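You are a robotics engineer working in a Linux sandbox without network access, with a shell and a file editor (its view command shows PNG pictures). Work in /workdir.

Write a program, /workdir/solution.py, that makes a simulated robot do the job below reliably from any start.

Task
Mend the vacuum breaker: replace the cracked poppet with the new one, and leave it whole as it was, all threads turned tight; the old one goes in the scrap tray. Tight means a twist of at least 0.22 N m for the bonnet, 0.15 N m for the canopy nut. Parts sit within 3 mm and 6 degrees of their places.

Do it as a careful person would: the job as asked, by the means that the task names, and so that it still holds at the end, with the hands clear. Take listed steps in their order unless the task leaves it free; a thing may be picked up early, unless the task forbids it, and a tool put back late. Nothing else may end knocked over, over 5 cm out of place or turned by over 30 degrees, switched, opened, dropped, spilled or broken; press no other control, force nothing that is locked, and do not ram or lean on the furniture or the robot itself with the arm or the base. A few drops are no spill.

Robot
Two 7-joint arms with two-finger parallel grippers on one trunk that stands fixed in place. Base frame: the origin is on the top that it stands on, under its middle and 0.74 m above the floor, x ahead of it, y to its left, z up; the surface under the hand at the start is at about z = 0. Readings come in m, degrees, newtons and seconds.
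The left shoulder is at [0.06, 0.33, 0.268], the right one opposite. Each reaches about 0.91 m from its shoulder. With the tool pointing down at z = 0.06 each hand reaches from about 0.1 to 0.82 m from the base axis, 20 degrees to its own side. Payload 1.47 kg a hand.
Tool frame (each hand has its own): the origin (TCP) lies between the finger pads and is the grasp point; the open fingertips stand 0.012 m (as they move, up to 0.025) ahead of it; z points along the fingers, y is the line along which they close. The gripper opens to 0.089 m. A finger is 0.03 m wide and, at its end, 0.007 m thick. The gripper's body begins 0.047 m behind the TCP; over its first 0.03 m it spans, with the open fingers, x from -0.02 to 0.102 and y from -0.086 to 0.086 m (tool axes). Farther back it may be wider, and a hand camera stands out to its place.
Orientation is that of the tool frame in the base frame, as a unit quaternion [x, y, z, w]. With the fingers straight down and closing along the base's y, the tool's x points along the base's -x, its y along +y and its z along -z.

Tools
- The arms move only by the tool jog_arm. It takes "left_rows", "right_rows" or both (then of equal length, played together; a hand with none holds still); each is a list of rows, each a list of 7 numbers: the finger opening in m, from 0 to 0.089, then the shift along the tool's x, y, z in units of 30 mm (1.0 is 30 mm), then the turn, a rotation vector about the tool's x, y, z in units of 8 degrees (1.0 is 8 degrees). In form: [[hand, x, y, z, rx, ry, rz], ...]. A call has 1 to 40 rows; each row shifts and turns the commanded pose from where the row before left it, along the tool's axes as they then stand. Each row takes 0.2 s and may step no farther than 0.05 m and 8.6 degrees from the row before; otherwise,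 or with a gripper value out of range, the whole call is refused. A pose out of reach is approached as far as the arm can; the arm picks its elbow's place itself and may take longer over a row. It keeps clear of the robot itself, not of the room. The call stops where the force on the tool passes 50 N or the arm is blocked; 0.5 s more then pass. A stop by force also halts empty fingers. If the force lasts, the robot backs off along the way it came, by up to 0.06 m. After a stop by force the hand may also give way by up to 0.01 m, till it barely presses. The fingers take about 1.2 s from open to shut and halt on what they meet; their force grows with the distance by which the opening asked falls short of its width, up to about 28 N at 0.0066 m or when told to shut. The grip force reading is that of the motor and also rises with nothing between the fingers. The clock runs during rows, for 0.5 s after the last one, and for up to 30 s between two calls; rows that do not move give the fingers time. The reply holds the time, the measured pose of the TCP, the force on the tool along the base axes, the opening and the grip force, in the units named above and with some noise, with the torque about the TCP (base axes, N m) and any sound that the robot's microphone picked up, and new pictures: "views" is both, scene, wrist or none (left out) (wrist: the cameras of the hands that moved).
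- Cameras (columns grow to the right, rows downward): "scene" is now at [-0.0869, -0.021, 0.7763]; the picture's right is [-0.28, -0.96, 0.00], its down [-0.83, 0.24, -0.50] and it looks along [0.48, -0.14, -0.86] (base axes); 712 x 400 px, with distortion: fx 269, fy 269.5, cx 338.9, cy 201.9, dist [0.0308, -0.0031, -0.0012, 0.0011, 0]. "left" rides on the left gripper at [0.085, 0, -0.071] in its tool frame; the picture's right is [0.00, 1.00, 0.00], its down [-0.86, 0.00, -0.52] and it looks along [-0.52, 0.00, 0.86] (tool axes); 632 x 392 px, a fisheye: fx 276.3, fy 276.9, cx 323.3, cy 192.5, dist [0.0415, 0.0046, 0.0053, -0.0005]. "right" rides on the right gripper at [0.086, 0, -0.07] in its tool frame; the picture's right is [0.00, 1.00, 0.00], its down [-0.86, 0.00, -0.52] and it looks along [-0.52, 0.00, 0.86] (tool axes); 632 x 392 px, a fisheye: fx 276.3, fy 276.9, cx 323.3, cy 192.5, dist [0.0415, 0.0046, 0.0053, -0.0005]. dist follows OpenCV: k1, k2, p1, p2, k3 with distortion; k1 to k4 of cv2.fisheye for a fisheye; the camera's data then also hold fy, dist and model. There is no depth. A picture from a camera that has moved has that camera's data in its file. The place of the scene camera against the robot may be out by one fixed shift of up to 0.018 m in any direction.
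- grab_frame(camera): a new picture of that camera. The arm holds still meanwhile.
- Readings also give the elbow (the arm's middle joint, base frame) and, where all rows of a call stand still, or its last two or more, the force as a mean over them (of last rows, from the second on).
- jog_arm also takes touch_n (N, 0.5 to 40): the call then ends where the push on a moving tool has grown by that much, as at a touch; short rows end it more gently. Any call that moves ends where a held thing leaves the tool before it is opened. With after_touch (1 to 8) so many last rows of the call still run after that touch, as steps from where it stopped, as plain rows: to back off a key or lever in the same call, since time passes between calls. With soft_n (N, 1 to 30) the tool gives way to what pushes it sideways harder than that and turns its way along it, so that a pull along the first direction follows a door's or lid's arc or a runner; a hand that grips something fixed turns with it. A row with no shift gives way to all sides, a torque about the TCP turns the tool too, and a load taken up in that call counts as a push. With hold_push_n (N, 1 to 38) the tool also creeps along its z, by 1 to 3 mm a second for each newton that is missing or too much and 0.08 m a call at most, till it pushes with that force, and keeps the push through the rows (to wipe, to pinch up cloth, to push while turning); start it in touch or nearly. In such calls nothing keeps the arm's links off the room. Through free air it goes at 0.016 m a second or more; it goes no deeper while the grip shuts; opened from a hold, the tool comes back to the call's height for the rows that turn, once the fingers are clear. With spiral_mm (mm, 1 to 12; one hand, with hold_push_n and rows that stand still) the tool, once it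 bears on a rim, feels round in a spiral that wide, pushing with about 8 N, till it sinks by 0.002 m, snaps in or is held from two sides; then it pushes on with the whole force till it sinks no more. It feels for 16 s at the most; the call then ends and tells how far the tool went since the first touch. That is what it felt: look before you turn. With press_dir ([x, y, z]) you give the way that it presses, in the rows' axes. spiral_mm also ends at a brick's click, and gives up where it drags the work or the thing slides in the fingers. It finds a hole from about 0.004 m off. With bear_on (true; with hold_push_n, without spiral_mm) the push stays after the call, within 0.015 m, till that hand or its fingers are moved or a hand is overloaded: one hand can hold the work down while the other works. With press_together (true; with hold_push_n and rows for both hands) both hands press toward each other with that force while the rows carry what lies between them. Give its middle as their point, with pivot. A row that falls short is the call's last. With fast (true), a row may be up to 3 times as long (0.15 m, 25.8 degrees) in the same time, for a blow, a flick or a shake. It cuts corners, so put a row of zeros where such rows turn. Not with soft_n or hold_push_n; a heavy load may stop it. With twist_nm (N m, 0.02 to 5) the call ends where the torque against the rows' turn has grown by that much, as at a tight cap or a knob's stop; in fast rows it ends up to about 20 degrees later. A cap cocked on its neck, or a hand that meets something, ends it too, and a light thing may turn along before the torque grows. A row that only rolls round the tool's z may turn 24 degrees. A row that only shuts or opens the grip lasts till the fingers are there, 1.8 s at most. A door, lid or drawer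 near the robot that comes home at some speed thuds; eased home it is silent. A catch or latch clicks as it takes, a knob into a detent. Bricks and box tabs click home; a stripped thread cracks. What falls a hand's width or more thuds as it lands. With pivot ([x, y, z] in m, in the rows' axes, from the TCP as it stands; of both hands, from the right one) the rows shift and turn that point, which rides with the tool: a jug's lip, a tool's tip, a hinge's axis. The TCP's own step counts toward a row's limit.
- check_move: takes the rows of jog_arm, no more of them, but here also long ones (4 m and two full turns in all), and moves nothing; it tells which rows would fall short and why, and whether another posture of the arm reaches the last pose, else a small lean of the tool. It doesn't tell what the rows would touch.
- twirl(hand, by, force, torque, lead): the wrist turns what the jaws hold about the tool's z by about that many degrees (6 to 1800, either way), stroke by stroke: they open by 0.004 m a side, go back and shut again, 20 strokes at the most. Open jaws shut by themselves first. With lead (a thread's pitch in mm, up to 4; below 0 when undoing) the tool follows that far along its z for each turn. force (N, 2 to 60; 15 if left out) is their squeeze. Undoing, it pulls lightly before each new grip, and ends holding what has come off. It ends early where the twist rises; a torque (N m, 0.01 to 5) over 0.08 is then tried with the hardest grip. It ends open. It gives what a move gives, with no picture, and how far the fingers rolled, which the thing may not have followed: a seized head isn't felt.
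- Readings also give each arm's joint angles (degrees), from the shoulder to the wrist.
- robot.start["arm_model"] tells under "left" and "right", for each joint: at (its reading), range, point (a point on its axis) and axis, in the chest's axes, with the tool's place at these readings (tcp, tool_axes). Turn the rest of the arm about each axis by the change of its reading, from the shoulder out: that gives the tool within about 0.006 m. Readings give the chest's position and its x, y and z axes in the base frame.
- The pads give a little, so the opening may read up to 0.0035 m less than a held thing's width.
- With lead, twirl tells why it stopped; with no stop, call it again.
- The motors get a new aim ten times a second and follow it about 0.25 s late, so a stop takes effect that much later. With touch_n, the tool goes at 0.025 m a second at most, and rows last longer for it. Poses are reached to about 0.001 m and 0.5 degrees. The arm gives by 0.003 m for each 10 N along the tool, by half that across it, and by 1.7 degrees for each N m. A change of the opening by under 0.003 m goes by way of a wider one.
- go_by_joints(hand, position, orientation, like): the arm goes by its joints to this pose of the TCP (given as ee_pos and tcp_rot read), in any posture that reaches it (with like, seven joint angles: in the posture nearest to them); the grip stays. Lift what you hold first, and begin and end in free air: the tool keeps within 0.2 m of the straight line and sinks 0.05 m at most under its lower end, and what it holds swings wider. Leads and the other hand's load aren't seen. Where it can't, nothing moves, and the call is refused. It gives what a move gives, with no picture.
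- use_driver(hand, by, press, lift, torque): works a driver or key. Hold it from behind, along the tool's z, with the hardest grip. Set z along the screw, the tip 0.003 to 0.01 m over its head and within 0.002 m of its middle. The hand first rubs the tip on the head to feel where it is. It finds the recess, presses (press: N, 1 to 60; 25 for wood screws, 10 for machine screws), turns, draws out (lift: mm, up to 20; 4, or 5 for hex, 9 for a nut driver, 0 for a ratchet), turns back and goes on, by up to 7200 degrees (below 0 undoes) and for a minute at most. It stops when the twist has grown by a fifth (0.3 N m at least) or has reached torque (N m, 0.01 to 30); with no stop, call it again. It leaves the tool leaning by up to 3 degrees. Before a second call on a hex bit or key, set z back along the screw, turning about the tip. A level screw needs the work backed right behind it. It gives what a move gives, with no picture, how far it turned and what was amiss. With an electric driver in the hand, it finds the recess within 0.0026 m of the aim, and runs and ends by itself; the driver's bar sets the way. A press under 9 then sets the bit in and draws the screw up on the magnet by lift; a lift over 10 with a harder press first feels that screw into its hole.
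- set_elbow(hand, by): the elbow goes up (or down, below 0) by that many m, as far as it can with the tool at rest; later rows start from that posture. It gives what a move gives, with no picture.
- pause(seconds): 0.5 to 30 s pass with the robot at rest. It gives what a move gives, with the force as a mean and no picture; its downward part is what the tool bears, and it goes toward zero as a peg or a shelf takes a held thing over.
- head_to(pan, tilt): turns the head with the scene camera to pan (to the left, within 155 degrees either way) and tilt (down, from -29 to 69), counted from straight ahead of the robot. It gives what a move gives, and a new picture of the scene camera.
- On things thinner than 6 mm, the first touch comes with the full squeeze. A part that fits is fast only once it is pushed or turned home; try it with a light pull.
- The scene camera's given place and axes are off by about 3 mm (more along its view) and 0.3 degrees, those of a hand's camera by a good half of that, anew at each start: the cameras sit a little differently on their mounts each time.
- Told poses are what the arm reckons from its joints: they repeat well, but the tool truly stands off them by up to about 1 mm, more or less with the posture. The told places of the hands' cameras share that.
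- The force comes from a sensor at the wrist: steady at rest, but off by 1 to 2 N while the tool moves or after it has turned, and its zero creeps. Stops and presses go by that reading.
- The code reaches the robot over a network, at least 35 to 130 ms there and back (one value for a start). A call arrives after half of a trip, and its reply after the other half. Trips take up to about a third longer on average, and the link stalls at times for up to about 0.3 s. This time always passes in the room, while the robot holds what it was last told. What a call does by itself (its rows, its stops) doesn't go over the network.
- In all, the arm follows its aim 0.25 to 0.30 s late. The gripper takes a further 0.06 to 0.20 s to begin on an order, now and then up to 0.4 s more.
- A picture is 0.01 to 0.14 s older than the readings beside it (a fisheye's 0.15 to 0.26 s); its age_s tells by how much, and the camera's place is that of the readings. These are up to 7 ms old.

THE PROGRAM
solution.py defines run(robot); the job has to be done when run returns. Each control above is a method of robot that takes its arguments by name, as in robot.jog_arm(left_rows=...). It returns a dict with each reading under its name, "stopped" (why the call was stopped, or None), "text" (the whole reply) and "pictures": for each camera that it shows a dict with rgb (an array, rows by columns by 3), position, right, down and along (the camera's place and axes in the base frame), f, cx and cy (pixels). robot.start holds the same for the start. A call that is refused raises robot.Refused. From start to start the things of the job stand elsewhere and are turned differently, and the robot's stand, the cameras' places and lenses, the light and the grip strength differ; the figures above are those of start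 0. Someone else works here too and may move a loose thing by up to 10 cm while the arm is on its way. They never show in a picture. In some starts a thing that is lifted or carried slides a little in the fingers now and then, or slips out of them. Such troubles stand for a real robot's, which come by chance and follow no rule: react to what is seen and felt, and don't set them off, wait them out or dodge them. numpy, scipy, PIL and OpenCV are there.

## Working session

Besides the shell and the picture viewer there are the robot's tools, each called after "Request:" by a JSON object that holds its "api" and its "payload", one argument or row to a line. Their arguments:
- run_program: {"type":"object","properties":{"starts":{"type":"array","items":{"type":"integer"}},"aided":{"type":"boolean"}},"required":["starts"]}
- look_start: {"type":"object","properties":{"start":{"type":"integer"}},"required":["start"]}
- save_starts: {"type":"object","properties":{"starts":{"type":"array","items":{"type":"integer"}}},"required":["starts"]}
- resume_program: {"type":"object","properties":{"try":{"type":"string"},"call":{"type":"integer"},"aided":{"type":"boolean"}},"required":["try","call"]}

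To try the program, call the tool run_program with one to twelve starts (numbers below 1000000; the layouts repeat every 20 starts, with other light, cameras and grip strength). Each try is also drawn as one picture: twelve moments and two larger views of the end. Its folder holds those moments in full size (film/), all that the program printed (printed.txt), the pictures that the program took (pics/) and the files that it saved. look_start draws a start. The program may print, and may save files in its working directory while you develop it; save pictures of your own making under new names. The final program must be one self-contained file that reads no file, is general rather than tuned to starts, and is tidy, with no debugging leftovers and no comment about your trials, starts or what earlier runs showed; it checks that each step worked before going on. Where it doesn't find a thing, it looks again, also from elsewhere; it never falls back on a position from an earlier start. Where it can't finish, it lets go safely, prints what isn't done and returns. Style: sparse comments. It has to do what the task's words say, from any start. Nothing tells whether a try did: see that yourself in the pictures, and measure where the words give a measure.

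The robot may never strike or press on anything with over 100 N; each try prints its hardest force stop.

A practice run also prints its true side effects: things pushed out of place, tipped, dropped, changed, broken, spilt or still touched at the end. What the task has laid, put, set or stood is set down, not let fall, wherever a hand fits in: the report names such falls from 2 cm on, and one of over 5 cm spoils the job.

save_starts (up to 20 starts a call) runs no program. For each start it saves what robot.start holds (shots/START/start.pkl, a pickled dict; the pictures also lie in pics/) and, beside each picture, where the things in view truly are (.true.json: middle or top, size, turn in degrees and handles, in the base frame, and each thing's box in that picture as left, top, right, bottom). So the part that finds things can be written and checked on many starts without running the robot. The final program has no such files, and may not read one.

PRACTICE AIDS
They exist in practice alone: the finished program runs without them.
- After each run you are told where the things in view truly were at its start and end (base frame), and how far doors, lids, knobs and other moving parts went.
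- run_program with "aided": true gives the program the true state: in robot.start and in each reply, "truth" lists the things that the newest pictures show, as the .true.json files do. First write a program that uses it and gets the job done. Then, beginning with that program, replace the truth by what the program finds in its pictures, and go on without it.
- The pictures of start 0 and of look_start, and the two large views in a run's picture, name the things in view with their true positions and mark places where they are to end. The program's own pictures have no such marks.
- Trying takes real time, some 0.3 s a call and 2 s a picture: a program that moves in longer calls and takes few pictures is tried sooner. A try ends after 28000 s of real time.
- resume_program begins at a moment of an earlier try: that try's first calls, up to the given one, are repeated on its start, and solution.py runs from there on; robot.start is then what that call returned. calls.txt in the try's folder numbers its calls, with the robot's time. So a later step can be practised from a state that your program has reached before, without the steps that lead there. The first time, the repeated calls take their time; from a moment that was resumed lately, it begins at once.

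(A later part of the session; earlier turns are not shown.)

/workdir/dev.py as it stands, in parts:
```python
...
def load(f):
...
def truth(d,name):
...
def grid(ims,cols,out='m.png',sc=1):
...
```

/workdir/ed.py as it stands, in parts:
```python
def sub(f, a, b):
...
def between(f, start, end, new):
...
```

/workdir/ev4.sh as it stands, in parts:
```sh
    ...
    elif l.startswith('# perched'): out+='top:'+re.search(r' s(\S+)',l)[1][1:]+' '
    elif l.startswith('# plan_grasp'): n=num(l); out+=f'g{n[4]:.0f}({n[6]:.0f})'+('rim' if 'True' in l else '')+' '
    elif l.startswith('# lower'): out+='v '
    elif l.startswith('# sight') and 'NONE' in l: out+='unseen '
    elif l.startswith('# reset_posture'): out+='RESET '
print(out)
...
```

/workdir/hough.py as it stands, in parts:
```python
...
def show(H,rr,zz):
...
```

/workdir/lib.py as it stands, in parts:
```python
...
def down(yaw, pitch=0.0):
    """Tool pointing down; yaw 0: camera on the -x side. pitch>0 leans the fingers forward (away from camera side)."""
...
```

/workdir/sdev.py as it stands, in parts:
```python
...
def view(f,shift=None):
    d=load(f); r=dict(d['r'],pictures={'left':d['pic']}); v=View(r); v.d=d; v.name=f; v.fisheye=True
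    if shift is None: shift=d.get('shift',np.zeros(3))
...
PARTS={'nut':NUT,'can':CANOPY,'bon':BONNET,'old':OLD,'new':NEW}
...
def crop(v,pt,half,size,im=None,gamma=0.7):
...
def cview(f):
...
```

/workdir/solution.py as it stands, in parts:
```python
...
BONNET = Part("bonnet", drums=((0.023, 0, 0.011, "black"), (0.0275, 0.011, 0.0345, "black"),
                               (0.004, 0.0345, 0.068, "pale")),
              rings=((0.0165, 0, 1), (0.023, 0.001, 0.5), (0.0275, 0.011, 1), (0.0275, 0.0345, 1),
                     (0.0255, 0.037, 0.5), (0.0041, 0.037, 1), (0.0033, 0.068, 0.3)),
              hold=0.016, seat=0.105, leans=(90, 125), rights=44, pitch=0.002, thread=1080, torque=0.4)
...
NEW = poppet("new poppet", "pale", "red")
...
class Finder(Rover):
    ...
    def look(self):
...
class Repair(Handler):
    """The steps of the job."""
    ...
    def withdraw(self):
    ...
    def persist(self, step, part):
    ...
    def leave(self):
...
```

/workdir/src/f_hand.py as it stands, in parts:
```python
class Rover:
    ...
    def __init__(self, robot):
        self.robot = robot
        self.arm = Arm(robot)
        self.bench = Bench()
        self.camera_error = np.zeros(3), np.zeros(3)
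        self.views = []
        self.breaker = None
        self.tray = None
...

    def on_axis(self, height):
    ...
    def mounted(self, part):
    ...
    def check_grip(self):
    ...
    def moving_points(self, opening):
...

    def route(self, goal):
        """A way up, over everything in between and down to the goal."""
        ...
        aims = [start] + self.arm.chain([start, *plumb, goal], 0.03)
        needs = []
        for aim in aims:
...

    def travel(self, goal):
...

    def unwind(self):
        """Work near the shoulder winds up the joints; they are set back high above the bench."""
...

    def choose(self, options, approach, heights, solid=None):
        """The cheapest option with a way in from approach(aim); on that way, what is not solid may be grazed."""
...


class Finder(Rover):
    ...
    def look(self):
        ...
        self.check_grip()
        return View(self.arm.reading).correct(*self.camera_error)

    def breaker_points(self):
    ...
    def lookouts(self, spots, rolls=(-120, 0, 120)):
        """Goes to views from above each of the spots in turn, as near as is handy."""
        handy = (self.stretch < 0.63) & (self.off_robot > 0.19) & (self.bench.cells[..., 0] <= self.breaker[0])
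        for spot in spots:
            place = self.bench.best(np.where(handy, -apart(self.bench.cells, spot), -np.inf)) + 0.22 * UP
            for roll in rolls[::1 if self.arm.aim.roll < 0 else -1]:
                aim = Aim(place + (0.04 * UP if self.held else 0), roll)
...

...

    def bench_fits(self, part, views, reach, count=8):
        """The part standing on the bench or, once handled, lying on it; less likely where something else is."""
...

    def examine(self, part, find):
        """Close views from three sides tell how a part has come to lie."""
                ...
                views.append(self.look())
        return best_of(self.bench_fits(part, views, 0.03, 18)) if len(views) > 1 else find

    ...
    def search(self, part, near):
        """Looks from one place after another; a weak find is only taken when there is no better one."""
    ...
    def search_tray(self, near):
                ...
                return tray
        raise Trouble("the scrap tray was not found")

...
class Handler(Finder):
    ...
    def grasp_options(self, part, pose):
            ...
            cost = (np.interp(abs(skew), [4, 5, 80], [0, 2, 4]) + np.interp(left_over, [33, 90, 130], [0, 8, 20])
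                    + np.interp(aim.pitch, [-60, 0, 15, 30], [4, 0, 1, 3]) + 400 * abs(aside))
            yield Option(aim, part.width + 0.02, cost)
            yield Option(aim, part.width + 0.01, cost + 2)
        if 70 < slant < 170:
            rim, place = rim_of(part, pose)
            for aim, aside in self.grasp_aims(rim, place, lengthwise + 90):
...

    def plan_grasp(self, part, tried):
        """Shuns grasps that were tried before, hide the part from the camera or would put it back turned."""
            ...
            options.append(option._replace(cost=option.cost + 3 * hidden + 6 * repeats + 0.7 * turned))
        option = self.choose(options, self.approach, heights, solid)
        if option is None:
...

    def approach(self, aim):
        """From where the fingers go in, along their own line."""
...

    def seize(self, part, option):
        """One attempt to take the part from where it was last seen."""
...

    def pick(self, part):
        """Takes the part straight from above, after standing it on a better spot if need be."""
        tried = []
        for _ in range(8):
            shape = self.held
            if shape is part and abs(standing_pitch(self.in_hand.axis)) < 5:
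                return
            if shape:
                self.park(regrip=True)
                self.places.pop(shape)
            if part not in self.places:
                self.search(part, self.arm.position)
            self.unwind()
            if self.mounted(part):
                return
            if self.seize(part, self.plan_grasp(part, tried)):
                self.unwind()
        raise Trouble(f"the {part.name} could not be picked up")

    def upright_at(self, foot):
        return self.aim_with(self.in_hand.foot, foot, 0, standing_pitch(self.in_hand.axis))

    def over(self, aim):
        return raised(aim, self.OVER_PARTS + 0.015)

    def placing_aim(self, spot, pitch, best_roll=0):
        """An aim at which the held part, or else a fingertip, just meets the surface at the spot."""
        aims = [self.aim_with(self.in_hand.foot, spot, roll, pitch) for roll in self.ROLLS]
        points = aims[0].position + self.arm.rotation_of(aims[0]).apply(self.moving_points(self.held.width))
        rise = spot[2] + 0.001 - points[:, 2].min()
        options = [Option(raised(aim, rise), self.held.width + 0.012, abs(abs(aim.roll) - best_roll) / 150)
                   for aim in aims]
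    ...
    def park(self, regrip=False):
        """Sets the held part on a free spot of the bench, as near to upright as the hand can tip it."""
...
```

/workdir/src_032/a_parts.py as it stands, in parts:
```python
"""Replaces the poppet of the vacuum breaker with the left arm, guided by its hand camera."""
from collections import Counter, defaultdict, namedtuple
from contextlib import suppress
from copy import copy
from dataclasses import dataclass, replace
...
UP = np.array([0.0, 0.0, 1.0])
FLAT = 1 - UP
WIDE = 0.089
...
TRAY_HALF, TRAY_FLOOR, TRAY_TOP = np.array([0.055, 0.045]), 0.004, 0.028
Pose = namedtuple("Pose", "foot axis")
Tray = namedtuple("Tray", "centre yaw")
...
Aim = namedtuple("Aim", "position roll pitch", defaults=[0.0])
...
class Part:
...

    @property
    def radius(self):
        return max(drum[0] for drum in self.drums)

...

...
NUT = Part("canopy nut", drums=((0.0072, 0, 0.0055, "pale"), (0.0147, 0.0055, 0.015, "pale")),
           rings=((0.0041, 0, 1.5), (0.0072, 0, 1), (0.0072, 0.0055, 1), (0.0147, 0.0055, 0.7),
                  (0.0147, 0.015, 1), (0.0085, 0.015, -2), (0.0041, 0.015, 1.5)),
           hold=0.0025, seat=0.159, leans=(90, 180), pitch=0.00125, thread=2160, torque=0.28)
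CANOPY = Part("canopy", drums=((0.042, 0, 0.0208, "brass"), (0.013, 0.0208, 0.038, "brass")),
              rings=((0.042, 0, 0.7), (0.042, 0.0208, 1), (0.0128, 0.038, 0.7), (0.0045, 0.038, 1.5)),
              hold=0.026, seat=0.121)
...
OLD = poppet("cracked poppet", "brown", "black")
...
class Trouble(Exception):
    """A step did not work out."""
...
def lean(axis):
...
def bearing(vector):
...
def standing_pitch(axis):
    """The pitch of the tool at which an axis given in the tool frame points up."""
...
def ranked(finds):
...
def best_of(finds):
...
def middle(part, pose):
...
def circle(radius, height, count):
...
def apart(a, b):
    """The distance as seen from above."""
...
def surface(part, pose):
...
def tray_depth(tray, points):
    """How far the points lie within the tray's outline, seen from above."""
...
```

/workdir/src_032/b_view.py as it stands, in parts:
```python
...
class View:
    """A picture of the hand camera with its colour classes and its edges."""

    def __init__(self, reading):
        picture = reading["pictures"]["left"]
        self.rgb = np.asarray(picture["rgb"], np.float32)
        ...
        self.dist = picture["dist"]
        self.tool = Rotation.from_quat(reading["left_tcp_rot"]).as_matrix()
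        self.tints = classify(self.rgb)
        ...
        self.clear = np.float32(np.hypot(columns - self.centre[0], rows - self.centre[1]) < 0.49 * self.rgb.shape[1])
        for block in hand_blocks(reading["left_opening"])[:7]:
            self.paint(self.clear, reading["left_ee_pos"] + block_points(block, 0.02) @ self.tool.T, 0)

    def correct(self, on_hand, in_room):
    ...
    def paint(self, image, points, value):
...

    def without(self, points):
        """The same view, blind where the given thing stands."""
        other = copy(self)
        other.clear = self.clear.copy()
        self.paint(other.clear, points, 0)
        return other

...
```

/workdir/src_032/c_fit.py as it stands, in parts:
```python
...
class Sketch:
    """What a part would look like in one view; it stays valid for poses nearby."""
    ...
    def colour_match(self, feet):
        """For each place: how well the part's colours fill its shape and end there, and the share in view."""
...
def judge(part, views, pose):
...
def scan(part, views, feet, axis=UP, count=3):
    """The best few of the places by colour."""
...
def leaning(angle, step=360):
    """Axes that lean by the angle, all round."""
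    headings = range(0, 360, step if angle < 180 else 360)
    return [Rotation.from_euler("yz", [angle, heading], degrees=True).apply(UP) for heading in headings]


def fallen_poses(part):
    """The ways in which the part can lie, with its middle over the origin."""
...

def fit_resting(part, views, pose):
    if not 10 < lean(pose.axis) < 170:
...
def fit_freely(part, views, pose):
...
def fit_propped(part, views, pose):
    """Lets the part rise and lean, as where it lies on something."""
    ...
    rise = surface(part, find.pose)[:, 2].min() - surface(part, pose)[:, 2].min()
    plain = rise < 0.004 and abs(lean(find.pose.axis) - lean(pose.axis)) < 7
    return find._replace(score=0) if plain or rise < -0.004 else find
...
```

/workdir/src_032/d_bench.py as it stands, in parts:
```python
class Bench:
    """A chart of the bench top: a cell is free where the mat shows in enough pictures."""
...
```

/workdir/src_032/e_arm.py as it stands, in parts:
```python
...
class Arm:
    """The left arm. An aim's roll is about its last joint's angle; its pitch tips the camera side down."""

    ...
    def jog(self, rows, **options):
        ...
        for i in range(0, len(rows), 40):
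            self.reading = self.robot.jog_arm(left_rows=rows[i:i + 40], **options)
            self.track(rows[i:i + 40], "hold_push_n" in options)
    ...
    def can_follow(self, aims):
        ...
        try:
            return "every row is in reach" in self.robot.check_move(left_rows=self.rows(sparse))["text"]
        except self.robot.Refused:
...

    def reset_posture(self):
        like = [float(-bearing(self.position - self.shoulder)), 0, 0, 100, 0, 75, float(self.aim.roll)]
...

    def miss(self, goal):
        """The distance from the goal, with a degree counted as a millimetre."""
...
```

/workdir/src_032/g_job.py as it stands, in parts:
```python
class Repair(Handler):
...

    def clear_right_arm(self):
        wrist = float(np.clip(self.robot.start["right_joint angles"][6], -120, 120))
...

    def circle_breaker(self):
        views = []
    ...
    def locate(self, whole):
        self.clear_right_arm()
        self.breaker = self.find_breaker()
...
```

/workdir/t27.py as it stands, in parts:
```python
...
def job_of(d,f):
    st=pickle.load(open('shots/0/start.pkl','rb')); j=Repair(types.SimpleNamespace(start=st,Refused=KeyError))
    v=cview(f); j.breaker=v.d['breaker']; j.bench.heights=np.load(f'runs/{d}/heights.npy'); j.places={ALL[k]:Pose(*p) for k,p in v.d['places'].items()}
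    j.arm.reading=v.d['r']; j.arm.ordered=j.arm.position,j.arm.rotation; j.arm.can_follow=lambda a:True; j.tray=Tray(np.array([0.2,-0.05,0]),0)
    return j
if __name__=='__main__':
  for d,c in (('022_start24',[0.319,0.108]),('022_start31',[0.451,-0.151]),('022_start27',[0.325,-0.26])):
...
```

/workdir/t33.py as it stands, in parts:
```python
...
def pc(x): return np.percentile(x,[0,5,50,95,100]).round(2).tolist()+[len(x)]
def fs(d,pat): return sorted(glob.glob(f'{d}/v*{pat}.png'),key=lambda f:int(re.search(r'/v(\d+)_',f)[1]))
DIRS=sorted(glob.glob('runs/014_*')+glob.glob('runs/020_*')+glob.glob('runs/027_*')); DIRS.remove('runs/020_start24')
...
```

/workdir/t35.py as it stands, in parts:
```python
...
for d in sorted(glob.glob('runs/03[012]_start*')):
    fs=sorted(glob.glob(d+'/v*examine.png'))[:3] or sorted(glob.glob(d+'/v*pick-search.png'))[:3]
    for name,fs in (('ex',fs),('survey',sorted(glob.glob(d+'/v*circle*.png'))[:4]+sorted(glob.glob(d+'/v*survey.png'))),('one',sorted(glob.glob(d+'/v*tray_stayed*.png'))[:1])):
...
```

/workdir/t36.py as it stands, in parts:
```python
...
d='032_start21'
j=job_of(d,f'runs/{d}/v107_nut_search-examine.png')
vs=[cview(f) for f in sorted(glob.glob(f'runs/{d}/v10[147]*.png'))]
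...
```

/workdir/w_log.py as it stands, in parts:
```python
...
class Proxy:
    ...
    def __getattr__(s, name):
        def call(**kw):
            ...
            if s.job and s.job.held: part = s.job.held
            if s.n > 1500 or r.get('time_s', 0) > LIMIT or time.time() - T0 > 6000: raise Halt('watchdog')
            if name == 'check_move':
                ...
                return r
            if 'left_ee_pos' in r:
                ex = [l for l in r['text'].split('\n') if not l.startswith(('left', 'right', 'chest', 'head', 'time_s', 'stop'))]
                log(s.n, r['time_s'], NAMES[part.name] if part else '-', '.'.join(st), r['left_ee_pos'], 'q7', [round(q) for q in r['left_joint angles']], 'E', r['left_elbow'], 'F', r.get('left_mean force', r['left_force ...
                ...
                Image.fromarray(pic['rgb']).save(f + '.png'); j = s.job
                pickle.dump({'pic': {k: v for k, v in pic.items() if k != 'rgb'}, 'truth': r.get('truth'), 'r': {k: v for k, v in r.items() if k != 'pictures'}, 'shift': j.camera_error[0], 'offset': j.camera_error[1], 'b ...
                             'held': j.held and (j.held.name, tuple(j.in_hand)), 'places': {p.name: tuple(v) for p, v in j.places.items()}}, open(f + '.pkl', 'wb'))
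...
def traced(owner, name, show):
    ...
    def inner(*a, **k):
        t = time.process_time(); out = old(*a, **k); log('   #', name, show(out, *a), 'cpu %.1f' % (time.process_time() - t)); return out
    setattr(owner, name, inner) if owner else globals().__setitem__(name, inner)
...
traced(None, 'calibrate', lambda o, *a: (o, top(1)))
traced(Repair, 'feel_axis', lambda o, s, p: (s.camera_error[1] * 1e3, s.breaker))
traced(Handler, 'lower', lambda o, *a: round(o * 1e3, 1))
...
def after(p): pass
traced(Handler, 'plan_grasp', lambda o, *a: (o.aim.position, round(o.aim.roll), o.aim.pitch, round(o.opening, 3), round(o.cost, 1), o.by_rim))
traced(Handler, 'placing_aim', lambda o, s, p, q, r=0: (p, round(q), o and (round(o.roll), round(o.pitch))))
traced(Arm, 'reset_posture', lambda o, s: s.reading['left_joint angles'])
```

```bash
cd /workdir && python3 - <<'P'
from ed import *
import re
a='src/a_parts.py'; b='src/b_view.py'; e='src/e_arm.py'; f='src/f_hand.py'; g='src/g_job.py'
sub(a,'with the left arm, guided by its hand camera."""','with the left arm; the right one fetches what rolls away."""')
sub(b,'''    """A picture of the hand camera with its colour classes and its edges."""

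    def __init__(self, reading):
        picture = reading["pictures"]["left"]''','''    """A picture of a hand camera with its colour classes and its edges."""

    def __init__(self, reading, hand):
        picture = reading["pictures"][hand]''')
sub(b,'reading["left_tcp_rot"]','reading[f"{hand}_tcp_rot"]')
sub(b,'reading["left_opening"]','reading[f"{hand}_opening"]')
sub(b,'reading["left_ee_pos"]','reading[f"{hand}_ee_pos"]')
between(e,'    """The left arm.','    @property\n    def aim(','''    """One arm. An aim's roll is counted as its last joint turns; its pitch tips the camera side down."""

    UPPER_ARM, FOREARM, CRANK, HAND = 0.298, 0.351, 0.076, 0.247
    KINK = 12.7
    EASY_SPOT = np.array([0.25, 0.0, 0.17])

    def __init__(self, robot, hand):
        self.robot, self.hand = robot, hand
        self.reading = robot.start
        self.shoulder = np.add(robot.start["chest position"], robot.start["arm_model"][hand]["point"][1])
        self.camera_error = np.zeros(3), np.zeros(3)
        self.grip = WIDE
        self.ordered = self.position, self.rotation

    def read(self, name):
        return self.reading[f"{self.hand}_{name}"]

    @property
    def position(self):
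        return np.array(self.read("ee_pos"), float)

    @property
    def rotation(self):
        return Rotation.from_quat(self.read("tcp_rot"))

    @property
    def opening(self):
        return self.read("opening")

    @property
    def twist(self):
        return self.read("torque")[2]

    @property
    def wound_up(self):
        return abs(self.read("joint angles")[2]) > 45

''')
sub(e,'self.robot.jog_arm(left_rows=rows[i:i + 40], **options)','self.robot.jog_arm(**{f"{self.hand}_rows": rows[i:i + 40]}, **options)')
sub(e,'self.robot.check_move(left_rows=self.rows(sparse))["text"]','self.robot.check_move(**{f"{self.hand}_rows": self.rows(sparse)})["text"]')
between(e,'    def reset_posture(self):','    def miss(','''    def go_by_joints(self, position, rotation, like):
        """Tells whether there was a way."""
        try:
            self.reading = self.robot.go_by_joints(hand=self.hand, position=position.tolist(),
                                                   orientation=rotation.as_quat().tolist(), like=list(map(float, like)))
        except self.robot.Refused:
            return False
        self.rest()
        self.ordered = self.position, self.rotation
        return True

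    def take_posture(self, aim):
        side = np.sign(self.shoulder[1])
        like = [-side * bearing(aim.position - self.shoulder), 0, 0, 100, 0, 75, side * aim.roll]
        return self.go_by_joints(aim.position, self.rotation_of(aim), like)

    def tuck(self):
        """Goes up, out of the other arm's way."""
        for base, elbow in ((30, 35), (20, 45), (35, 50)):
            angles = [base, 0, 0, elbow, 0, 100, np.clip(self.read("joint angles")[6], -120, 120)]
            if self.go_by_joints(*forward_kinematics(self.robot.start, self.hand, angles), angles):
                return

''')
sub(f,'''        self.arm = Arm(robot)
        self.bench = Bench()
        self.camera_error = np.zeros(3), np.zeros(3)
''','''        self.arm, self.other_arm = Arm(robot, "left"), Arm(robot, "right")
        self.bench = Bench()
''')
between(f,'    def route(self, goal):','        needs = []','''    def open_spot(self, near, within=True):
        """The nearest spot over which the hand can roll without meeting the robot."""
        free = (self.off_robot > 0.19) & (self.bench.cells[..., 0] > 0.1) & within
        return self.bench.best(np.where(free, -apart(self.bench.cells, near), -np.inf))

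    def route(self, goal):
        """A way up, over everything in between and down to the goal."""
        heights = self.bench.widen(np.maximum(self.heights(), self.OVER_PARTS), 0.02)
        points = self.moving_points(self.arm.opening)
        start, gates = self.arm.aim, []
        for position, roll, pitch in (start, goal) if self.arm.miss(goal) > 0.02 else ():
            if self.off_robot[self.bench.index(position)] < 0.18:
                gates.append(Aim(self.open_spot(position) + position * UP, roll))
            elif abs(pitch) > 10:
                gates.append(Aim(position, roll))
        aims = [start] + self.arm.chain([start, *gates, goal], 0.03)
''')
between(f,'    def unwind(self):','    def choose(','''    def lofty_aims(self):
        spots = np.linspace(self.breaker, self.arm.EASY_SPOT * FLAT, 3)
        return [Aim(spot + 0.33 * UP, np.clip(self.arm.aim.roll, -90, 90)) for spot in spots]

    def unwind(self):
        """Work near the shoulder winds up the joints; they are set back high above the bench."""
        for aim in self.lofty_aims():
            if self.arm.wound_up and self.arm.can_follow(self.route(aim)):
                self.travel(aim)
                self.arm.take_posture(aim)
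                self.check_grip()

    def use_arm(self, hand):
        if hand != self.arm.hand:
            self.unwind()
            self.travel(self.lofty_aims()[1])
            self.arm.tuck()
            for _ in range(2):
                self.arm, self.other_arm = self.other_arm, self.arm
                if any(map(self.arm.take_posture, self.lofty_aims())):
                    break
        if hand != self.arm.hand:
            raise Trouble(f"the {hand} arm finds no way to the bench")

''')
sub(f,'return View(self.arm.reading).correct(*self.camera_error)','return View(self.arm.reading, self.arm.hand).correct(*self.arm.camera_error)')
sub(f,'''        handy = (self.stretch < 0.63) & (self.off_robot > 0.19) & (self.bench.cells[..., 0] <= self.breaker[0])
        for spot in spots:
            place = self.bench.best(np.where(handy, -apart(self.bench.cells, spot), -np.inf)) + 0.22 * UP
''','''        handy = (apart(self.bench.cells, self.arm.shoulder) < 0.63) & (self.bench.cells[..., 0] <= self.breaker[0])
        for spot in spots:
            place = self.open_spot(spot, handy) + 0.22 * UP
''')
sub(f,'''                    + np.interp(aim.pitch, [-60, 0, 15, 30], [4, 0, 1, 3]) + 400 * abs(aside))
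''','''                    + np.interp(aim.pitch, [-60, 0, 15, 30], [4, 0, 1, 3]) + 400 * abs(aside)
                    + 12 * abs(pose.axis @ self.arm.rotation_of(aim).apply([0, 1, 0])))
''')
sub(f,'if 70 < slant < 170:\n            rim,','if 70 < slant < 118:\n            rim,')
between(f,'        option = self.choose(options, self.approach, heights, solid)','    def approach(','''        return self.choose(options, self.approach, heights, solid)

''')
between(f,'    def pick(self, part):','    def upright_at(','''    def pick(self, part):
        """The left hand takes the part straight from above; if need be, either hand first moves it to a better spot."""
        tried = []
        for _ in range(10):
            shape, near = self.held, self.arm.position
            if shape is part and abs(standing_pitch(self.in_hand.axis)) < 5 and self.arm.hand == "left":
                return
            if shape:
                self.park(regrip=True)
                near = self.places.pop(shape).foot
                self.use_arm("left")
            if part not in self.places:
                self.search(part, near)
            self.unwind()
            if self.mounted(part):
                self.use_arm("left")
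                return
            option = self.plan_grasp(part, tried)
            if option and self.seize(part, option):
                tried.clear()
                self.unwind()
            elif option and len(tried) < 4:
                tried.append(option.aim)
            else:
                tried.clear()
                near = self.places.pop(part, Pose(self.arm.position, UP)).foot
                self.use_arm(self.other_arm.hand)
                self.search(part, near)
        raise Trouble(f"the {part.name} could not be picked up")

''')
between(g,'    def clear_right_arm(self):','    def circle_breaker(','')
sub(g,'self.clear_right_arm()','self.other_arm.tuck()')
s=open(g).read().replace('self.camera_error','self.arm.camera_error'); open(g,'w').write(s)
sub(a,'from contextlib import suppress\n','')
w='w_log.py'
s=open(w).read()
s=s.replace("j.camera_error","j.arm.camera_error").replace("s.camera_error","s.arm.camera_error").replace("traced(Arm, 'reset_posture', lambda o, s: s.reading['left_joint angles'])","traced(Arm, 'take_posture', lambda o, s, a: (s.hand, o, s.read('joint angles')))")
s=s.replace("            if 'left_ee_pos' in r:\n","            r0 = r\n            if 'right_rows' in kw or kw.get('hand') == 'right': r = {k.replace('right_', 'left_'): v for k, v in r.items() if not k.startswith('left_')}; st = ['RIGHT'] + st\n            if 'left_ee_pos' in r:\n")
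s=s.replace("            return r\n        return call","            return r0\n        return call")
s=s.replace("lambda o, *a: (o.aim.position, round(o.aim.roll)","lambda o, *a: o and (o.aim.position, round(o.aim.roll)").replace('s.n > 1500','s.n > 2500')
open(w,'w').write(s)
sub('sdev.py','v=View(r)','v=View(r,"left")')
s=open('ev4.sh').read()
s=s.replace("    elif l.startswith('# plan_grasp'):","    elif l.startswith('# plan_grasp None'): out+='gNONE '\n    elif l.startswith('# plan_grasp'):").replace("elif l.startswith('# reset_posture'): out+='RESET '","elif l.startswith('# take_posture'): out+=('RIGHT' if 'right' in l else 'LEFT')+('? ' if 'False' in l else ' ')")
open('ev4.sh','w').write(s)
P
cat src/*.py | awk 'length>120{print NR": "$0}'; grep -n "left" src/*.py | grep -v "left_over\|left -=\|left <\|left >\|left ="; cat dev.py | head -30
```

```text
src/a_parts.py:1:"""Replaces the poppet of the vacuum breaker with the left arm; the right one fetches what rolls away."""
src/b_view.py:40:        left, _, right = np.linalg.svd([picture["right"], picture["down"], picture["along"]])
src/b_view.py:41:        self.axes = left @ right
src/f_hand.py:11:        self.arm, self.other_arm = Arm(robot, "left"), Arm(robot, "right")
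src/f_hand.py:399:        """The left hand takes the part straight from above; if need be, either hand first moves it to a better spot."""
src/f_hand.py:403:            if shape is part and abs(standing_pitch(self.in_hand.axis)) < 5 and self.arm.hand == "left":
src/f_hand.py:408:                self.use_arm("left")
src/f_hand.py:413:                self.use_arm("left")
src/g_job.py:146:            self.grip_mounted(part, self.SWING, part.level(left))
import pickle,numpy as np,cv2
from PIL import Image
np.set_printoptions(precision=4,suppress=True,linewidth=170)
def load(f):
    d=pickle.load(open(f+'.pkl','rb'))
    if 'rgb' not in d['pic']: d['pic']['rgb']=np.array(Image.open(f+'.png').convert('RGB'))
    return d
def truth(d,name):
    for t in d['truth'] or []:
        if t['name']==name: return t
def grid(ims,cols,out='m.png',sc=1):
    h=max(i.shape[0] for i in ims); w=max(i.shape[1] for i in ims)
    W=np.zeros((h*((len(ims)+cols-1)//cols),w*cols,3),np.uint8)
    for k,i in enumerate(ims):
        if i.ndim==2: i=np.dstack([i]*3)
        W[k//cols*h:k//cols*h+i.shape[0],k%cols*w:k%cols*w+i.shape[1]]=i
    if sc!=1: W=cv2.resize(W,None,fx=sc,fy=sc,interpolation=cv2.INTER_AREA)
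    Image.fromarray(W).save(out)
```

```bash
cd /workdir && python3 - <<'P'
from ed import *
a='src/a_parts.py'; c='src/c_fit.py'; f='src/f_hand.py'
sub(c,'step if angle < 180 else 360','step if angle % 180 else 360')
between(c,'def fallen_poses(part):','def fit_resting(','''def scan_leaning(part, views, spots, angle):
    """The best guesses for the part leaning by the angle with its middle over one of the spots."""
    for axis in leaning(angle, 20):
        points = surface(part, Pose(np.zeros(3), axis))
        feet = spots - points.mean(0) * FLAT - points[:, 2].min() * UP
        yield from scan(part, views, feet, axis, 6 if angle % 180 else 10)


''')
between(f,'    def bench_fits(','    def examine(','''    def bench_fits(self, part, views, reach, close=False):
        """The part standing on the bench or, once handled, lying on it; less likely where something else is."""
        views = [view.without(self.breaker_points()) for view in views]
        tray = self.bench.find_tray(views)
        if tray and apart(tray.centre, self.arm.position) < 0.13:
            self.tray = tray
        area = self.bench.around(self.arm.position, reach) & (self.stretch < 0.9) & (self.bench.heights <= 0.15)
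        spots = self.bench.cells[area & ~self.bench.around(self.breaker, 0.035)]
        spots[tray_depth(self.tray, spots) > 0, 2] = TRAY_FLOOR
        heights = self.heights(part)
        taken = (heights > TRAY_TOP + 0.001) & ~self.bench.patch(self.breaker)

        def weighed(find):
            overlap = taken[self.bench.index(surface(part, find.pose)[::7])].mean()
            return find._replace(score=find.score * (1 - 0.9 * overlap))

        def guesses(angle):
            return ranked(map(weighed, scan_leaning(part, views, spots, angle)))[:18 if close else 8]

        handled = part in self.handled
        finds = [weighed(fit_resting(part, views, guess.pose))
                 for angle in (0, *part.leans * handled) for guess in guesses(angle)]
        props = self.bench.widen(heights, 0.005) > 0
        for find in ranked(finds)[:3 * handled] + (guesses(40)[:3] if close else []):
            if props[self.bench.index(surface(part, find.pose))].any():
                finds.append(weighed(fit_propped(part, views, find.pose)))
        return finds

''')
sub(f,'self.bench_fits(part, views, 0.03, 18)','self.bench_fits(part, views, 0.03, close=True)')
sub(a,'import Counter, defaultdict','import defaultdict')
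P
cat > t39.py <<'P'
from t27 import *
import sys,random
from multiprocessing import Pool
num=lambda f:int(re.search(r'/v(\d+)_',f)[1])
def fs(d,pat): return sorted(glob.glob(f'{d}/v*{pat}.png'),key=num)
def groups():
    G=[]
    for d in sorted(glob.glob('runs/02[589]_*')+glob.glob('runs/03[0-3]_*')):
        if not os.path.exists(d+'/heights.npy'): continue
        T={}; cur=[]; seen={}
        for f in fs(d,'')+[None]:
            D=f and pickle.load(open(f[:-4]+'.pkl','rb')); kind=f and re.sub(r'.*/v\d+_','',f)
            if cur and (f is None or kind!=cur[0][1] or apart(np.array(D['r']['left_ee_pos']),cur[0][2])>0.005):
                k=cur[0][1][:3]; t=T.get(PARTS[k].name); close='examine' in cur[0][1]
                if len(cur)>1 and t:
                    near=apart(np.array(t['centre']),cur[0][2])<(0.03 if close else 0.2)
                    key=(k,close,tuple(t['centre']) if near else tuple(cur[0][2].round(1)))
                    if key not in seen: seen[key]=1; G.append((d,[c[0] for c in cur[:3]],k,close,near,t,T['scrap tray']))
                cur=[]
            if f is None: break
            for t in D['truth'] or []: T[t['name']]=t
            if kind.endswith(('search.png','examine.png')): cur.append((f,kind,np.array(D['r']['left_ee_pos'])))
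    return G
def work(g):
    d,names,k,close,near,t,tr=g; part=PARTS[k]; cv2.setNumThreads(1)
    j=job_of(d[5:],names[-1]); j.tray=Tray(np.array(tr['centre'])*FLAT,tr['yaw']); j.handled.add(part); j.places.pop(part,0)
    vs=[cview(f) for f in names]; t0=time.time()
    old=[view(f[:-4],vs[0].d['shift']).correct(np.zeros(3),vs[0].d['offset']) for f in fs(d,'circle_breaker')+fs(d,'_survey')]
    j.views=old
    finds=j.bench_fits(part,vs,0.03 if close else 0.25,close); dt=time.time()-t0
    vs=[v.without(j.breaker_points()) for v in vs]; H=j.heights(part); taken=(H>TRAY_TOP+0.001)&~j.bench.patch(j.breaker)
    j.places.update({p:j.on_axis(p.seat) for p in (CANOPY,NUT)}); old=[v.without(j.breaker_points()) for v in old]
    rows=[]
    for f in finds:
        if f.score<=0: continue
        ov=taken[j.bench.index(surface(part,f.pose)[::7])].mean(); raw=f.score/(1-0.9*ov)
        if raw<0.12: continue
        rows.append((raw,ov,judge(part,old,f.pose).score if ov>0 or raw>0.2 else 0,np.linalg.norm(middle(part,f.pose)-t['centre'])*1e3,abs(lean(f.pose.axis)-t['tilt']),*middle(part,f.pose),lean(f.pose.axis)))
    return g,np.array(rows).reshape(-1,9),dt
if __name__=='__main__':
    G=groups(); random.seed(0); print(len(G),Counter((g[2],g[3],g[4]) for g in G) if 0 else '')
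    import collections; print(collections.Counter((g[2],g[3],bool(g[4])) for g in G))
    G=[g for g in G if g[0][5:8] in ('032','033') or random.random()<(0.35 if g[4] else 0.25)]; print(len(G))
    pickle.dump(G,open('groups.pkl','wb'))
P
python3 t39.py
```

```text
462 
Counter({('nut', False, True): 107, ('nut', True, True): 87, ('bon', False, True): 47, ('bon', True, True): 38, ('nut', False, False): 28, ('bon', False, False): 28, ('new', False, True): 23, ('new', True, True): 21, ('can', False, True): 16, ('can', False, False): 15, ('can', True, True): 11, ('bon', True, False): 10, ('nut', True, False): 9, ('old', False, True): 6, ('old', True, True): 6, ('new', False, False): 4, ('new', True, False): 3, ('old', False, False): 2, ('old', True, False): 1})
288
```

```bash
cd /workdir && cat > t40.py <<'P'
from t39 import *
if __name__=='__main__':
    G=pickle.load(open('groups.pkl','rb'))
    with Pool(2) as p: R=p.map(work,G,4)
    pickle.dump(R,open('res40.pkl','wb'))
P
export OMP_NUM_THREADS=1 OPENBLAS_NUM_THREADS=1; time python3 t40.py
```

```text
Still running in the background as job /tmp/bash_jobs.1000/8faa5a5ed808 (pid 9733).
```

```bash
cd /workdir && cat /tmp/bash_jobs.1000/8faa5a5ed808/std*; cat > t41.py <<'P'
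import pickle,numpy as np,sys
R=pickle.load(open(sys.argv[1] if len(sys.argv)>1 else 'res40.pkl','rb'))
def pc(x,q): return np.percentile(x,q).round(2).tolist()+[len(x)] if len(x) else ''
V={'raw':lambda r:r[:,0],'ov.9':lambda r:r[:,0]*(1-.9*r[:,1]),'ov.5':lambda r:r[:,0]*(1-.5*r[:,1]),'old':lambda r:r[:,0]-r[:,2],'old.7+ov.3':lambda r:(r[:,0]-.7*r[:,2])*(1-.3*r[:,1])}
for close in (False,True):
  print('close',close,'cpu',pc([d for g,r,d in R if g[3]==close],[50,90,100]))
  for n,v in V.items():
    T,F,lose=[],[],0
    for g,r,dt in R:
        if g[3]!=close or g[5]['centre'][2]>0.08 or g[2]=='can' and g[5]['tilt']>60: continue
        s=v(r); f=s[r[:,3]>40].max(initial=0); F.append(f)
        if g[4]: t=s[(r[:,3]<7)&(r[:,4]<15) if close else r[:,3]<25].max(initial=0); T.append(t); lose+=t<=f
    print('  %-11s true'%n,pc(T,[2,5,10,20,50]),'false',pc(F,[50,90,95,99,100]),'lose',lose)
for g,r,dt in R:
    if g[4] and g[5]['centre'][2]<0.08:
        ok=(r[:,3]<7)&(r[:,4]<15) if g[3] else r[:,3]<25; s=V['old.7+ov.3'](r)
        if s[ok].max(initial=0)<(0.3 if g[3] else 0.19) or s[ok].max()<s.max(): print(g[1][0][5:],g[5]['centre'],g[5]['tilt'],r[ok][s[ok].argmax()][:3].round(2) if ok.any() else None,r[s.argmax()][[0,1,2,3,8]].round(2).tolist() if len(r) else None)
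P
python3 t41.py
```

```text
real	20m11.559s
user	38m52.464s
sys	0m13.425s
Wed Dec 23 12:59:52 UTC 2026
close False cpu [9.36, 20.2, 26.28, 171]
  raw         true [0.26, 0.32, 0.38, 0.47, 0.6, 114] false [0.19, 0.32, 0.34, 0.37, 0.38, 156] lose 2
  ov.9        true [0.25, 0.31, 0.38, 0.46, 0.59, 114] false [0.17, 0.3, 0.32, 0.34, 0.36, 156] lose 2
  ov.5        true [0.26, 0.32, 0.38, 0.46, 0.59, 114] false [0.17, 0.3, 0.32, 0.34, 0.36, 156] lose 2
  old         true [0.25, 0.3, 0.37, 0.45, 0.58, 114] false [0.16, 0.2, 0.23, 0.33, 0.34, 156] lose 0
  old.7+ov.3  true [0.24, 0.31, 0.37, 0.46, 0.59, 114] false [0.16, 0.2, 0.23, 0.25, 0.26, 156] lose 0
close True cpu [3.62, 6.01, 7.48, 117]
  raw         true [0.42, 0.44, 0.46, 0.52, 0.61, 103] false [0.0, 0.0, 0.17, 0.24, 0.3, 116] lose 1
  ov.9        true [0.33, 0.43, 0.44, 0.5, 0.61, 103] false [0.0, 0.0, 0.17, 0.24, 0.3, 116] lose 1
  ov.5        true [0.4, 0.43, 0.46, 0.51, 0.61, 103] false [0.0, 0.0, 0.17, 0.24, 0.3, 116] lose 1
  old         true [0.4, 0.42, 0.45, 0.5, 0.59, 103] false [0.0, 0.0, 0.17, 0.2, 0.24, 116] lose 1
  old.7+ov.3  true [0.41, 0.42, 0.45, 0.5, 0.59, 103] false [0.0, 0.0, 0.17, 0.2, 0.25, 116] lose 1
033_start1/v162_old_search-examine.png [0.252, -0.132, 0.036] 43 None [0.17, 0.0, 0.0, 17.41, 5.96]
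```

```bash
cd /workdir && cat > t42.py <<'P'
from t39 import *
d='runs/033_start1'; names=fs(d,'search-examine')[:3]; vs=[cview(f) for f in names]; j=job_of(d[5:],names[-1]); print(j.arm.position)
c=np.array([0.252,-0.132,0.036]); part=OLD
fi=best_of(judge(part,vs,Pose(c-a*part.height/2,a)) for a in leaning(43,5)); print(fi); f=fit_freely(part,vs,fi.pose); print(f,lean(f.pose.axis),surface(part,f.pose)[:,2].min(),surface(part,f.pose).mean(0))
print([Sketch(part,f.pose,v).colour_match(f.pose.foot[None]) for v in vs])
spots=j.bench.cells[j.bench.around(j.arm.position,0.03)]
for g in ranked(scan_leaning(part,vs,spots,40))[:8]:
    r=fit_resting(part,vs,g.pose); p=fit_propped(part,vs,g.pose); print(round(g.score,2),(middle(part,g.pose)-c)*1e3,round(bearing(g.pose.axis)),round(r.score,2),round(p.score,2))
ims=[]
for v in vs:
    im,pr=crop(v,c,0.06,300)
    for u in pr(f.pose.foot+Sketch(part,f.pose,v).edges): cv2.circle(im,tuple(np.int32(u)),1,(0,255,255))
    ims+=[im,crop(v,c,0.06,300,(v.tints['brown']*255).astype(np.uint8))[0]]
grid(ims[::2]+ims[1::2],3)
P
python3 t42.py
```

```text
[ 0.2497 -0.1132  0.1196]
Find(score=np.float64(0.4995902473876363), pose=Pose(foot=array([ 0.2503, -0.1123,  0.0148]), axis=array([ 0.0594, -0.6794,  0.7314])), edge=np.float64(0.4865112213211811))
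Find(score=np.float64(0.41150252957139544), pose=Pose(foot=array([ 0.2493, -0.1128,  0.0147]), axis=array([ 0.0858, -0.6789,  0.7292])), edge=np.float64(0.5038422749412509)) 43.18406599327361 3.4901904312031884e-05 [ 0.2508 -0.124   0.0267]
[(array([0.9153]), array([1.])), (array([0.8725]), array([1.])), (array([0.8684]), array([1.]))]
0.82 [-0.6048 -0.9128  0.0316] -80 0.47 0
0.7 [-3.3952 -0.9128  0.0316] -100 0.47 0
0.67 [2.0174 0.0416 0.0145] -60 0.29 0
0.6 [-14.5503  19.7481   0.0299] 160 0.17 0
0.6 [10.5503  9.2519  0.0299] -20 0.2 0
0.6 [9.155  6.8353 0.0209] -40 0.2 0
0.6 [ 9.155  22.1647  0.0209] 40 0.19 0
0.59 [-15.0348  12.       0.0352] 180 0.15 0.15
```

View /workdir/m.png

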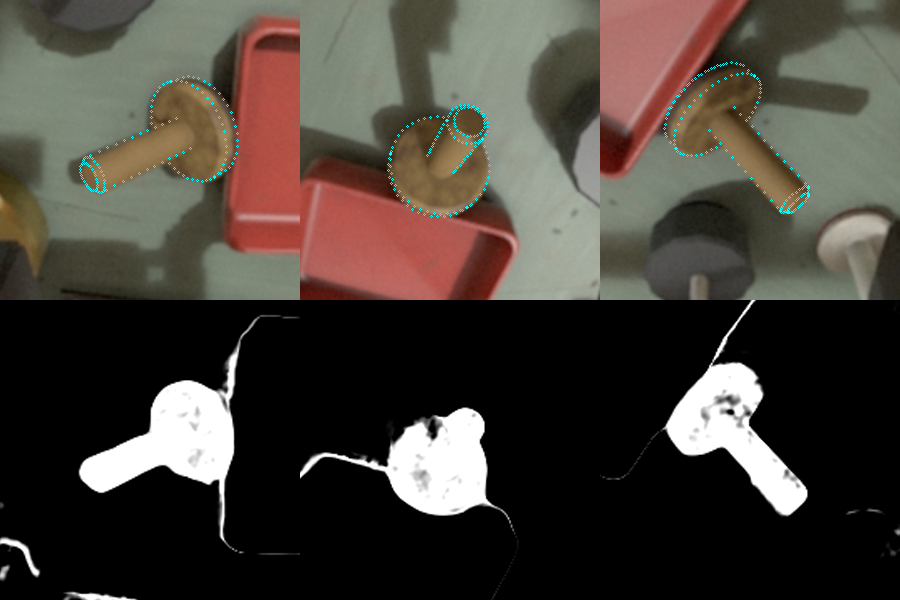

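```bash
cd /workdir && python3 - <<'P'
from ed import *
a='src/a_parts.py'; c='src/c_fit.py'; f='src/f_hand.py'; g='src/g_job.py'
sub(c,'abs(lean(find.pose.axis) - lean(pose.axis)) < 7','any(abs(lean(find.pose.axis) - angle) < 7 for angle in (0, *part.leans))')
between(f,'    def bench_fits(','    def examine(','''    def bench_guesses(self, part, views, reach, angle):
        """By colour alone, best first; less likely where something else is."""
        area = self.bench.around(self.arm.position, reach) & (self.stretch < 0.9) & (self.bench.heights <= 0.15)
        spots = self.bench.cells[area & ~self.bench.around(self.breaker, 0.035)]
        spots[tray_depth(self.tray, spots) > 0, 2] = TRAY_FLOOR
        taken = (self.heights(part) > TRAY_TOP + 0.001) & ~self.bench.patch(self.breaker)

        def promise(guess):
            return guess.score * (1 - 0.8 * taken[self.bench.index(surface(part, guess.pose)[::7])].mean())

        return sorted(scan_leaning(part, views, spots, angle), key=promise, reverse=True)

    def bench_fits(self, part, views, reach, close=False):
        """The part standing on the bench or, once handled, lying on it; what always looked so is something else."""
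        views = [view.without(self.breaker_points()) for view in views]
        tray = self.bench.find_tray(views)
        if tray and apart(tray.centre, self.arm.position) < 0.13:
            self.tray = tray
        handled = part in self.handled
        finds = ranked(fit_resting(part, views, guess.pose) for angle in ((0, *part.leans) if handled else (0,))
                       for guess in self.bench_guesses(part, views, reach, angle)[:18 if close else 8])
        if handled:
            props = self.bench.widen(self.heights(part), 0.005) > 0
            seeds = finds[:3] + (self.bench_guesses(part, views, reach, 40)[:3] if close else [])
            finds += [fit_propped(part, views, seed.pose) for seed in seeds
                      if props[self.bench.index(surface(part, seed.pose))].any()]
        if self.first_views:
            finds = [find._replace(score=find.score - 0.9 * judge(part, self.first_views, find.pose).score)
                     for find in finds if find.score > self.FAINT]
        return finds

''')
sub(f,'        self.views = []\n','        self.circle_views = []\n        self.first_views = []\n')
s=open(g).read().replace('self.views','self.circle_views'); open(g,'w').write(s)
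sub(g,'''        self.bench.chart(self.circle_views + views, known)
''','''        self.bench.chart(self.circle_views + views, known)
        self.first_views = [view.without(known[0], known[2]) for view in self.circle_views + views]
''')
sub('src/b_view.py','''    def without(self, points):
        """The same view, blind where the given thing stands."""
        other = copy(self)
        other.clear = self.clear.copy()
        self.paint(other.clear, points, 0)
''','''    def without(self, *things):
        """The same view, blind where the given things stand."""
        other = copy(self)
        other.clear = self.clear.copy()
        for points in things:
            self.paint(other.clear, points, 0)
''')
w='w_log.py'
sub(w,"out = old(*a, **k); log('   #', name, show(out, *a)","out = old(*a, **k); log('   #', name, show(out, *a, *k.values())")
P
sed -n 1,50p src/g_job.py; cat src/*.py | awk 'length>120{print NR": "$0}'; for s in 1 2 3 7 8 10 11; do echo $s $(grep -B1 DROPPED runs/033_start$s/log.txt | tail -2 | cut -c1-70 | tr '\n' ' '); done; head -3 runs/033_start1/calls.txt
```

```text
class Repair(Handler):
    """The steps of the job."""

    SWING = 150

    def circle_breaker(self):
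        views = []
        for roll, height in ((-135, 0.26), (-45, 0.26), (45, 0.26), (135, 0.26), (120, 0.21), (0, 0.21), (-120, 0.21)):
            if views:
                self.arm.turn(roll - self.arm.aim.roll)
            if self.arm.miss(Aim(self.breaker + height * UP, roll)) > 0.005:
                self.travel(Aim(self.breaker + height * UP, roll))
            views.append(self.look())
        return views

    def locate(self, whole):
        self.other_arm.tuck()
        self.breaker = self.find_breaker()
        self.circle_views = self.circle_breaker()
        for guess in scan(whole, self.circle_views, disc(self.breaker, 0.03)):
            axis, on_hand, quality = calibrate(self.circle_views, guess.pose.foot)
            if quality > 0.33:
                self.breaker, self.arm.camera_error = axis, (on_hand, np.zeros(3))
                self.circle_views = [view.correct(*self.arm.camera_error) for view in self.circle_views]
                self.places = {part: self.on_axis(part.seat) for part in (OLD, BONNET, CANOPY, NUT)}
                return
        raise Trouble(f"the {whole.name} does not look as expected")

    def survey(self, spare):
        front, views = self.breaker - [0.14, 0, 0], []
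        for spot, rolls in ((front + [0, 0.1, 0], [-90]), (front - [0, 0.07, 0], [0, 100])):
            views += [self.look() for _ in self.lookouts([spot], rolls)]
        far = self.circle_views[:4] + views
        self.tray = self.bench.find_tray([view.without(self.breaker_points()) for view in far])
        self.tray = self.tray or self.search_tray(front)
        find = best_of(self.bench_fits(spare, far, 0.6))
        if find.score > self.SURE:
            self.places[spare] = find.pose
        else:
            self.search(spare, front)
        known = self.breaker_points(), tray_corners(self.tray), surface(spare, self.places[spare])
        self.bench.chart(self.circle_views + views, known)
        self.first_views = [view.without(known[0], known[2]) for view in self.circle_views + views]

    def feel_axis(self, part):
        """Shutting on the part draws the hand onto the axis along the line of the fingers."""
        lines, offsets = [], []
        for roll in (-20, -80, -140):
1 144 287.7 old scrap.travel.let_fall.rest [0.2503, -0.1164, 0.1608] q7 ! DROPPED cracked poppet [0.252, -0.132, 0.036] 43
2 419 744.6 bon insert.travel.let_fall.rest [0.1296, -0.1045, 0.1204] q7 ! DROPPED bonnet [0.144, -0.217, 0.028] 90
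3 533 808.1 bon park.travel.let_fall.rest [0.3691, -0.1168, 0.1866] q7 [ ! DROPPED bonnet [0.327, -0.413, 0.028] 90
7 587 1128.2 bon insert.travel.let_fall.rest [0.4406, -0.1665, 0.1849] q ! DROPPED bonnet [0.423, -0.17, 0.144] 16
8 466 836.1 bon park.travel.let_fall.rest [0.3644, -0.1185, 0.1866] q7 [ ! DROPPED bonnet [0.37, -0.173, 0.139] 0
10 423 788.5 bon insert.travel.let_fall.rest [0.2719, -0.0888, 0.1337] q7 ! DROPPED bonnet [0.292, -0.171, 0.032] 99
11 247 426.6 can park.travel.let_fall.rest [0.3022, -0.0995, 0.2062] q7 [ ! DROPPED canopy [0.089, -0.243, 0.019] 0
1 2.5 s go_by_joints
2 3.3 s jog_arm
3 6.3 s jog_arm
```

```bash
cd /workdir && cat > w_res.py <<'P'
import glob, re
LIMIT = 4000
def rebuild(self):
    ALL = {p.name: p for p in (NUT, CANOPY, BONNET, OLD, NEW)}; SHORT = {NAMES[k]: p for k, p in ALL.items()}
    num = lambda f: int(re.search(r'/v(\d+)_', f)[1])
    for d, n in CASES:
        d = '/workdir/runs/' + d
        line = next(l for l in open(d + '/log.txt') if l.startswith(f'{n} ')).split()
        if abs(float(line[1]) - self.robot.start['time_s']) < 1: break
    else: raise Halt('no case %s' % self.robot.start['time_s'])
    part = SHORT[line[2]]; files = sorted((f for f in glob.glob(d + '/v*.pkl') if num(f) <= n), key=num)
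    later = sorted((f for f in glob.glob(d + '/v*.pkl') if num(f) > n), key=num)
    D = pickle.load(open(later[0], 'rb'))
    self.breaker = D['breaker']; self.arm.camera_error = D['shift'], D['offset']; self.bench.heights = np.load(d + '/heights.npy')
    self.places = {ALL[k]: Pose(*p) for k, p in D['places'].items() if k != part.name}; self.handled = {part}
    for f in files:
        E = pickle.load(open(f, 'rb'))
        if 'circle' in f or 'survey' in f:
            E['pic']['rgb'] = np.array(Image.open(f[:-4] + '.png'))
            self.first_views.append(View(dict(E['r'], pictures={'left': E['pic']}), 'left').correct(*self.arm.camera_error))
    self.tray = self.bench.find_tray(self.first_views)
    whole = np.vstack([self.breaker_points()] + [surface(p, self.on_axis(p.seat)) for p in (CANOPY, NUT)])
    spare = next(E['places']['new poppet'] for f in files + later for E in [pickle.load(open(f, 'rb'))] if 'new poppet' in E['places'])
    self.first_views = [v.without(whole, surface(NEW, Pose(*spare))) for v in self.first_views]
    self.arm.grip = self.arm.opening
    log('   ! DROPPED', part.name, [d, n])
    return part
def work_r(self):
    part = rebuild(self); t = self.robot.start['time_s']
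    self.withdraw()
    try:
        self.persist(self.pick, part); self.look()
        print('RECOVERED', 0, round(self.arm.reading['time_s'] - t), PROXY[0].truth[part.name]['tilt'])
    except Trouble as e: print('FAILED', e)
    self.leave()
Repair.work = work_r
_run2 = run
def run(robot):
    st = pickle.load(open('/workdir/shots/0/start.pkl', 'rb'))
    for k in ('arm_model', 'chest position', 'chest axes'): robot.start.setdefault(k, st[k])
    _run2(robot)
P
cat > mkres.sh <<'P'
(cat src/*.py w_log.py; echo "CASES=[$(cat cases.txt)]"; cat w_res.py) > solution.py
P
echo "('033_start1',144),('033_start2',419),('033_start3',533),('033_start7',587),('033_start8',466),('033_start10',423),('033_start11',247),('032_start21',85)," > cases.txt; bash mkres.sh; grep -E "^(533|534) " runs/033_start3/calls.txt
```

```text
533 808.1 s jog_arm
534 809.6 s jog_arm
```

Request:
{"api": "resume_program", "payload": {
  "try": "033_start3",
  "call": 533,
  "aided": true
}}

```text
start 3: the program ran to its end; ended at 976 s after 84 calls; force stops 0; side effects: none; picture: runs/034_start3/film.png
truly, at the start (base frame, m): new poppet middle [0.203, -0.125, 0.029], turned -178.0 degrees; canopy middle [0.37, -0.073, 0.14], turned -90.0 degrees; bonnet middle [0.37, -0.073, 0.139], turned -90.0 degrees; canopy nut middle [0.37, -0.073, 0.167], turned -90.0 degrees; scrap top [0.255, -0.014, 0.004], turned 70.0 degrees; faucet handle middle [0.375, 0.092, 0.017], turned -90.0 degrees; blue cartridge middle [0.295, 0.092, 0.025], turned -90.0 degrees; red button middle [0.375, 0.167, 0.008], turned -90.0 degrees; spout cap middle [0.45, 0.162, 0.01], turned -90.0 degrees; leaflet middle [0.571, -0.172, 0.133], turned -98.0 degrees; bonnet nut middle [0.295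, 0.167, 0.011], turned -90.0 degrees; scrap tray middle [0.255, -0.014, 0.014], turned 70.0 degrees; handle flange middle [0.215, 0.092, 0.019], turned -90.0 degrees; seat seal middle [0.215, 0.167, 0.005], turned -90.0 degrees; swivel spout middle [0.235, 0.34, 0.053], turned 0.0 degrees; leaflet middle [0.591, 0.367, 0.133], turned -90.0 degrees
truly, at the end (base frame, m): new poppet middle [0.203, -0.125, 0.029], turned -178.0 degrees; canopy middle [0.275, -0.23, 0.019], turned -144.0 degrees; bonnet middle [0.327, -0.413, 0.028], turned 146.0 degrees; canopy nut middle [0.275, -0.134, 0.008], turned 70.0 degrees; cracked poppet middle [0.37, -0.073, 0.104], turned -90.0 degrees; scrap top [0.255, -0.014, 0.004], turned 70.0 degrees; leaflet middle [0.571, -0.172, 0.133], turned -98.0 degrees
Trying again: stopped in row 10 (right hand): the arm was blocked (forearm on something outside); the commanded pose is now the measured one.
Trying again: stopped in row 13 (right hand): the arm was blocked (forearm on something outside); the commanded pose is now the measured one.
Trying again: stopped in row 15 (right hand): the arm was blocked (forearm on something outside); the commanded pose is now the measured one.
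Trying again: stopped in row 18 (right hand): the arm was blocked (forearm on something outside); the commanded pose is now the measured one.
FAILED stopped in row 5 (right hand): the arm was blocked (forearm on something outside); the commanded pose is now the measured one
```

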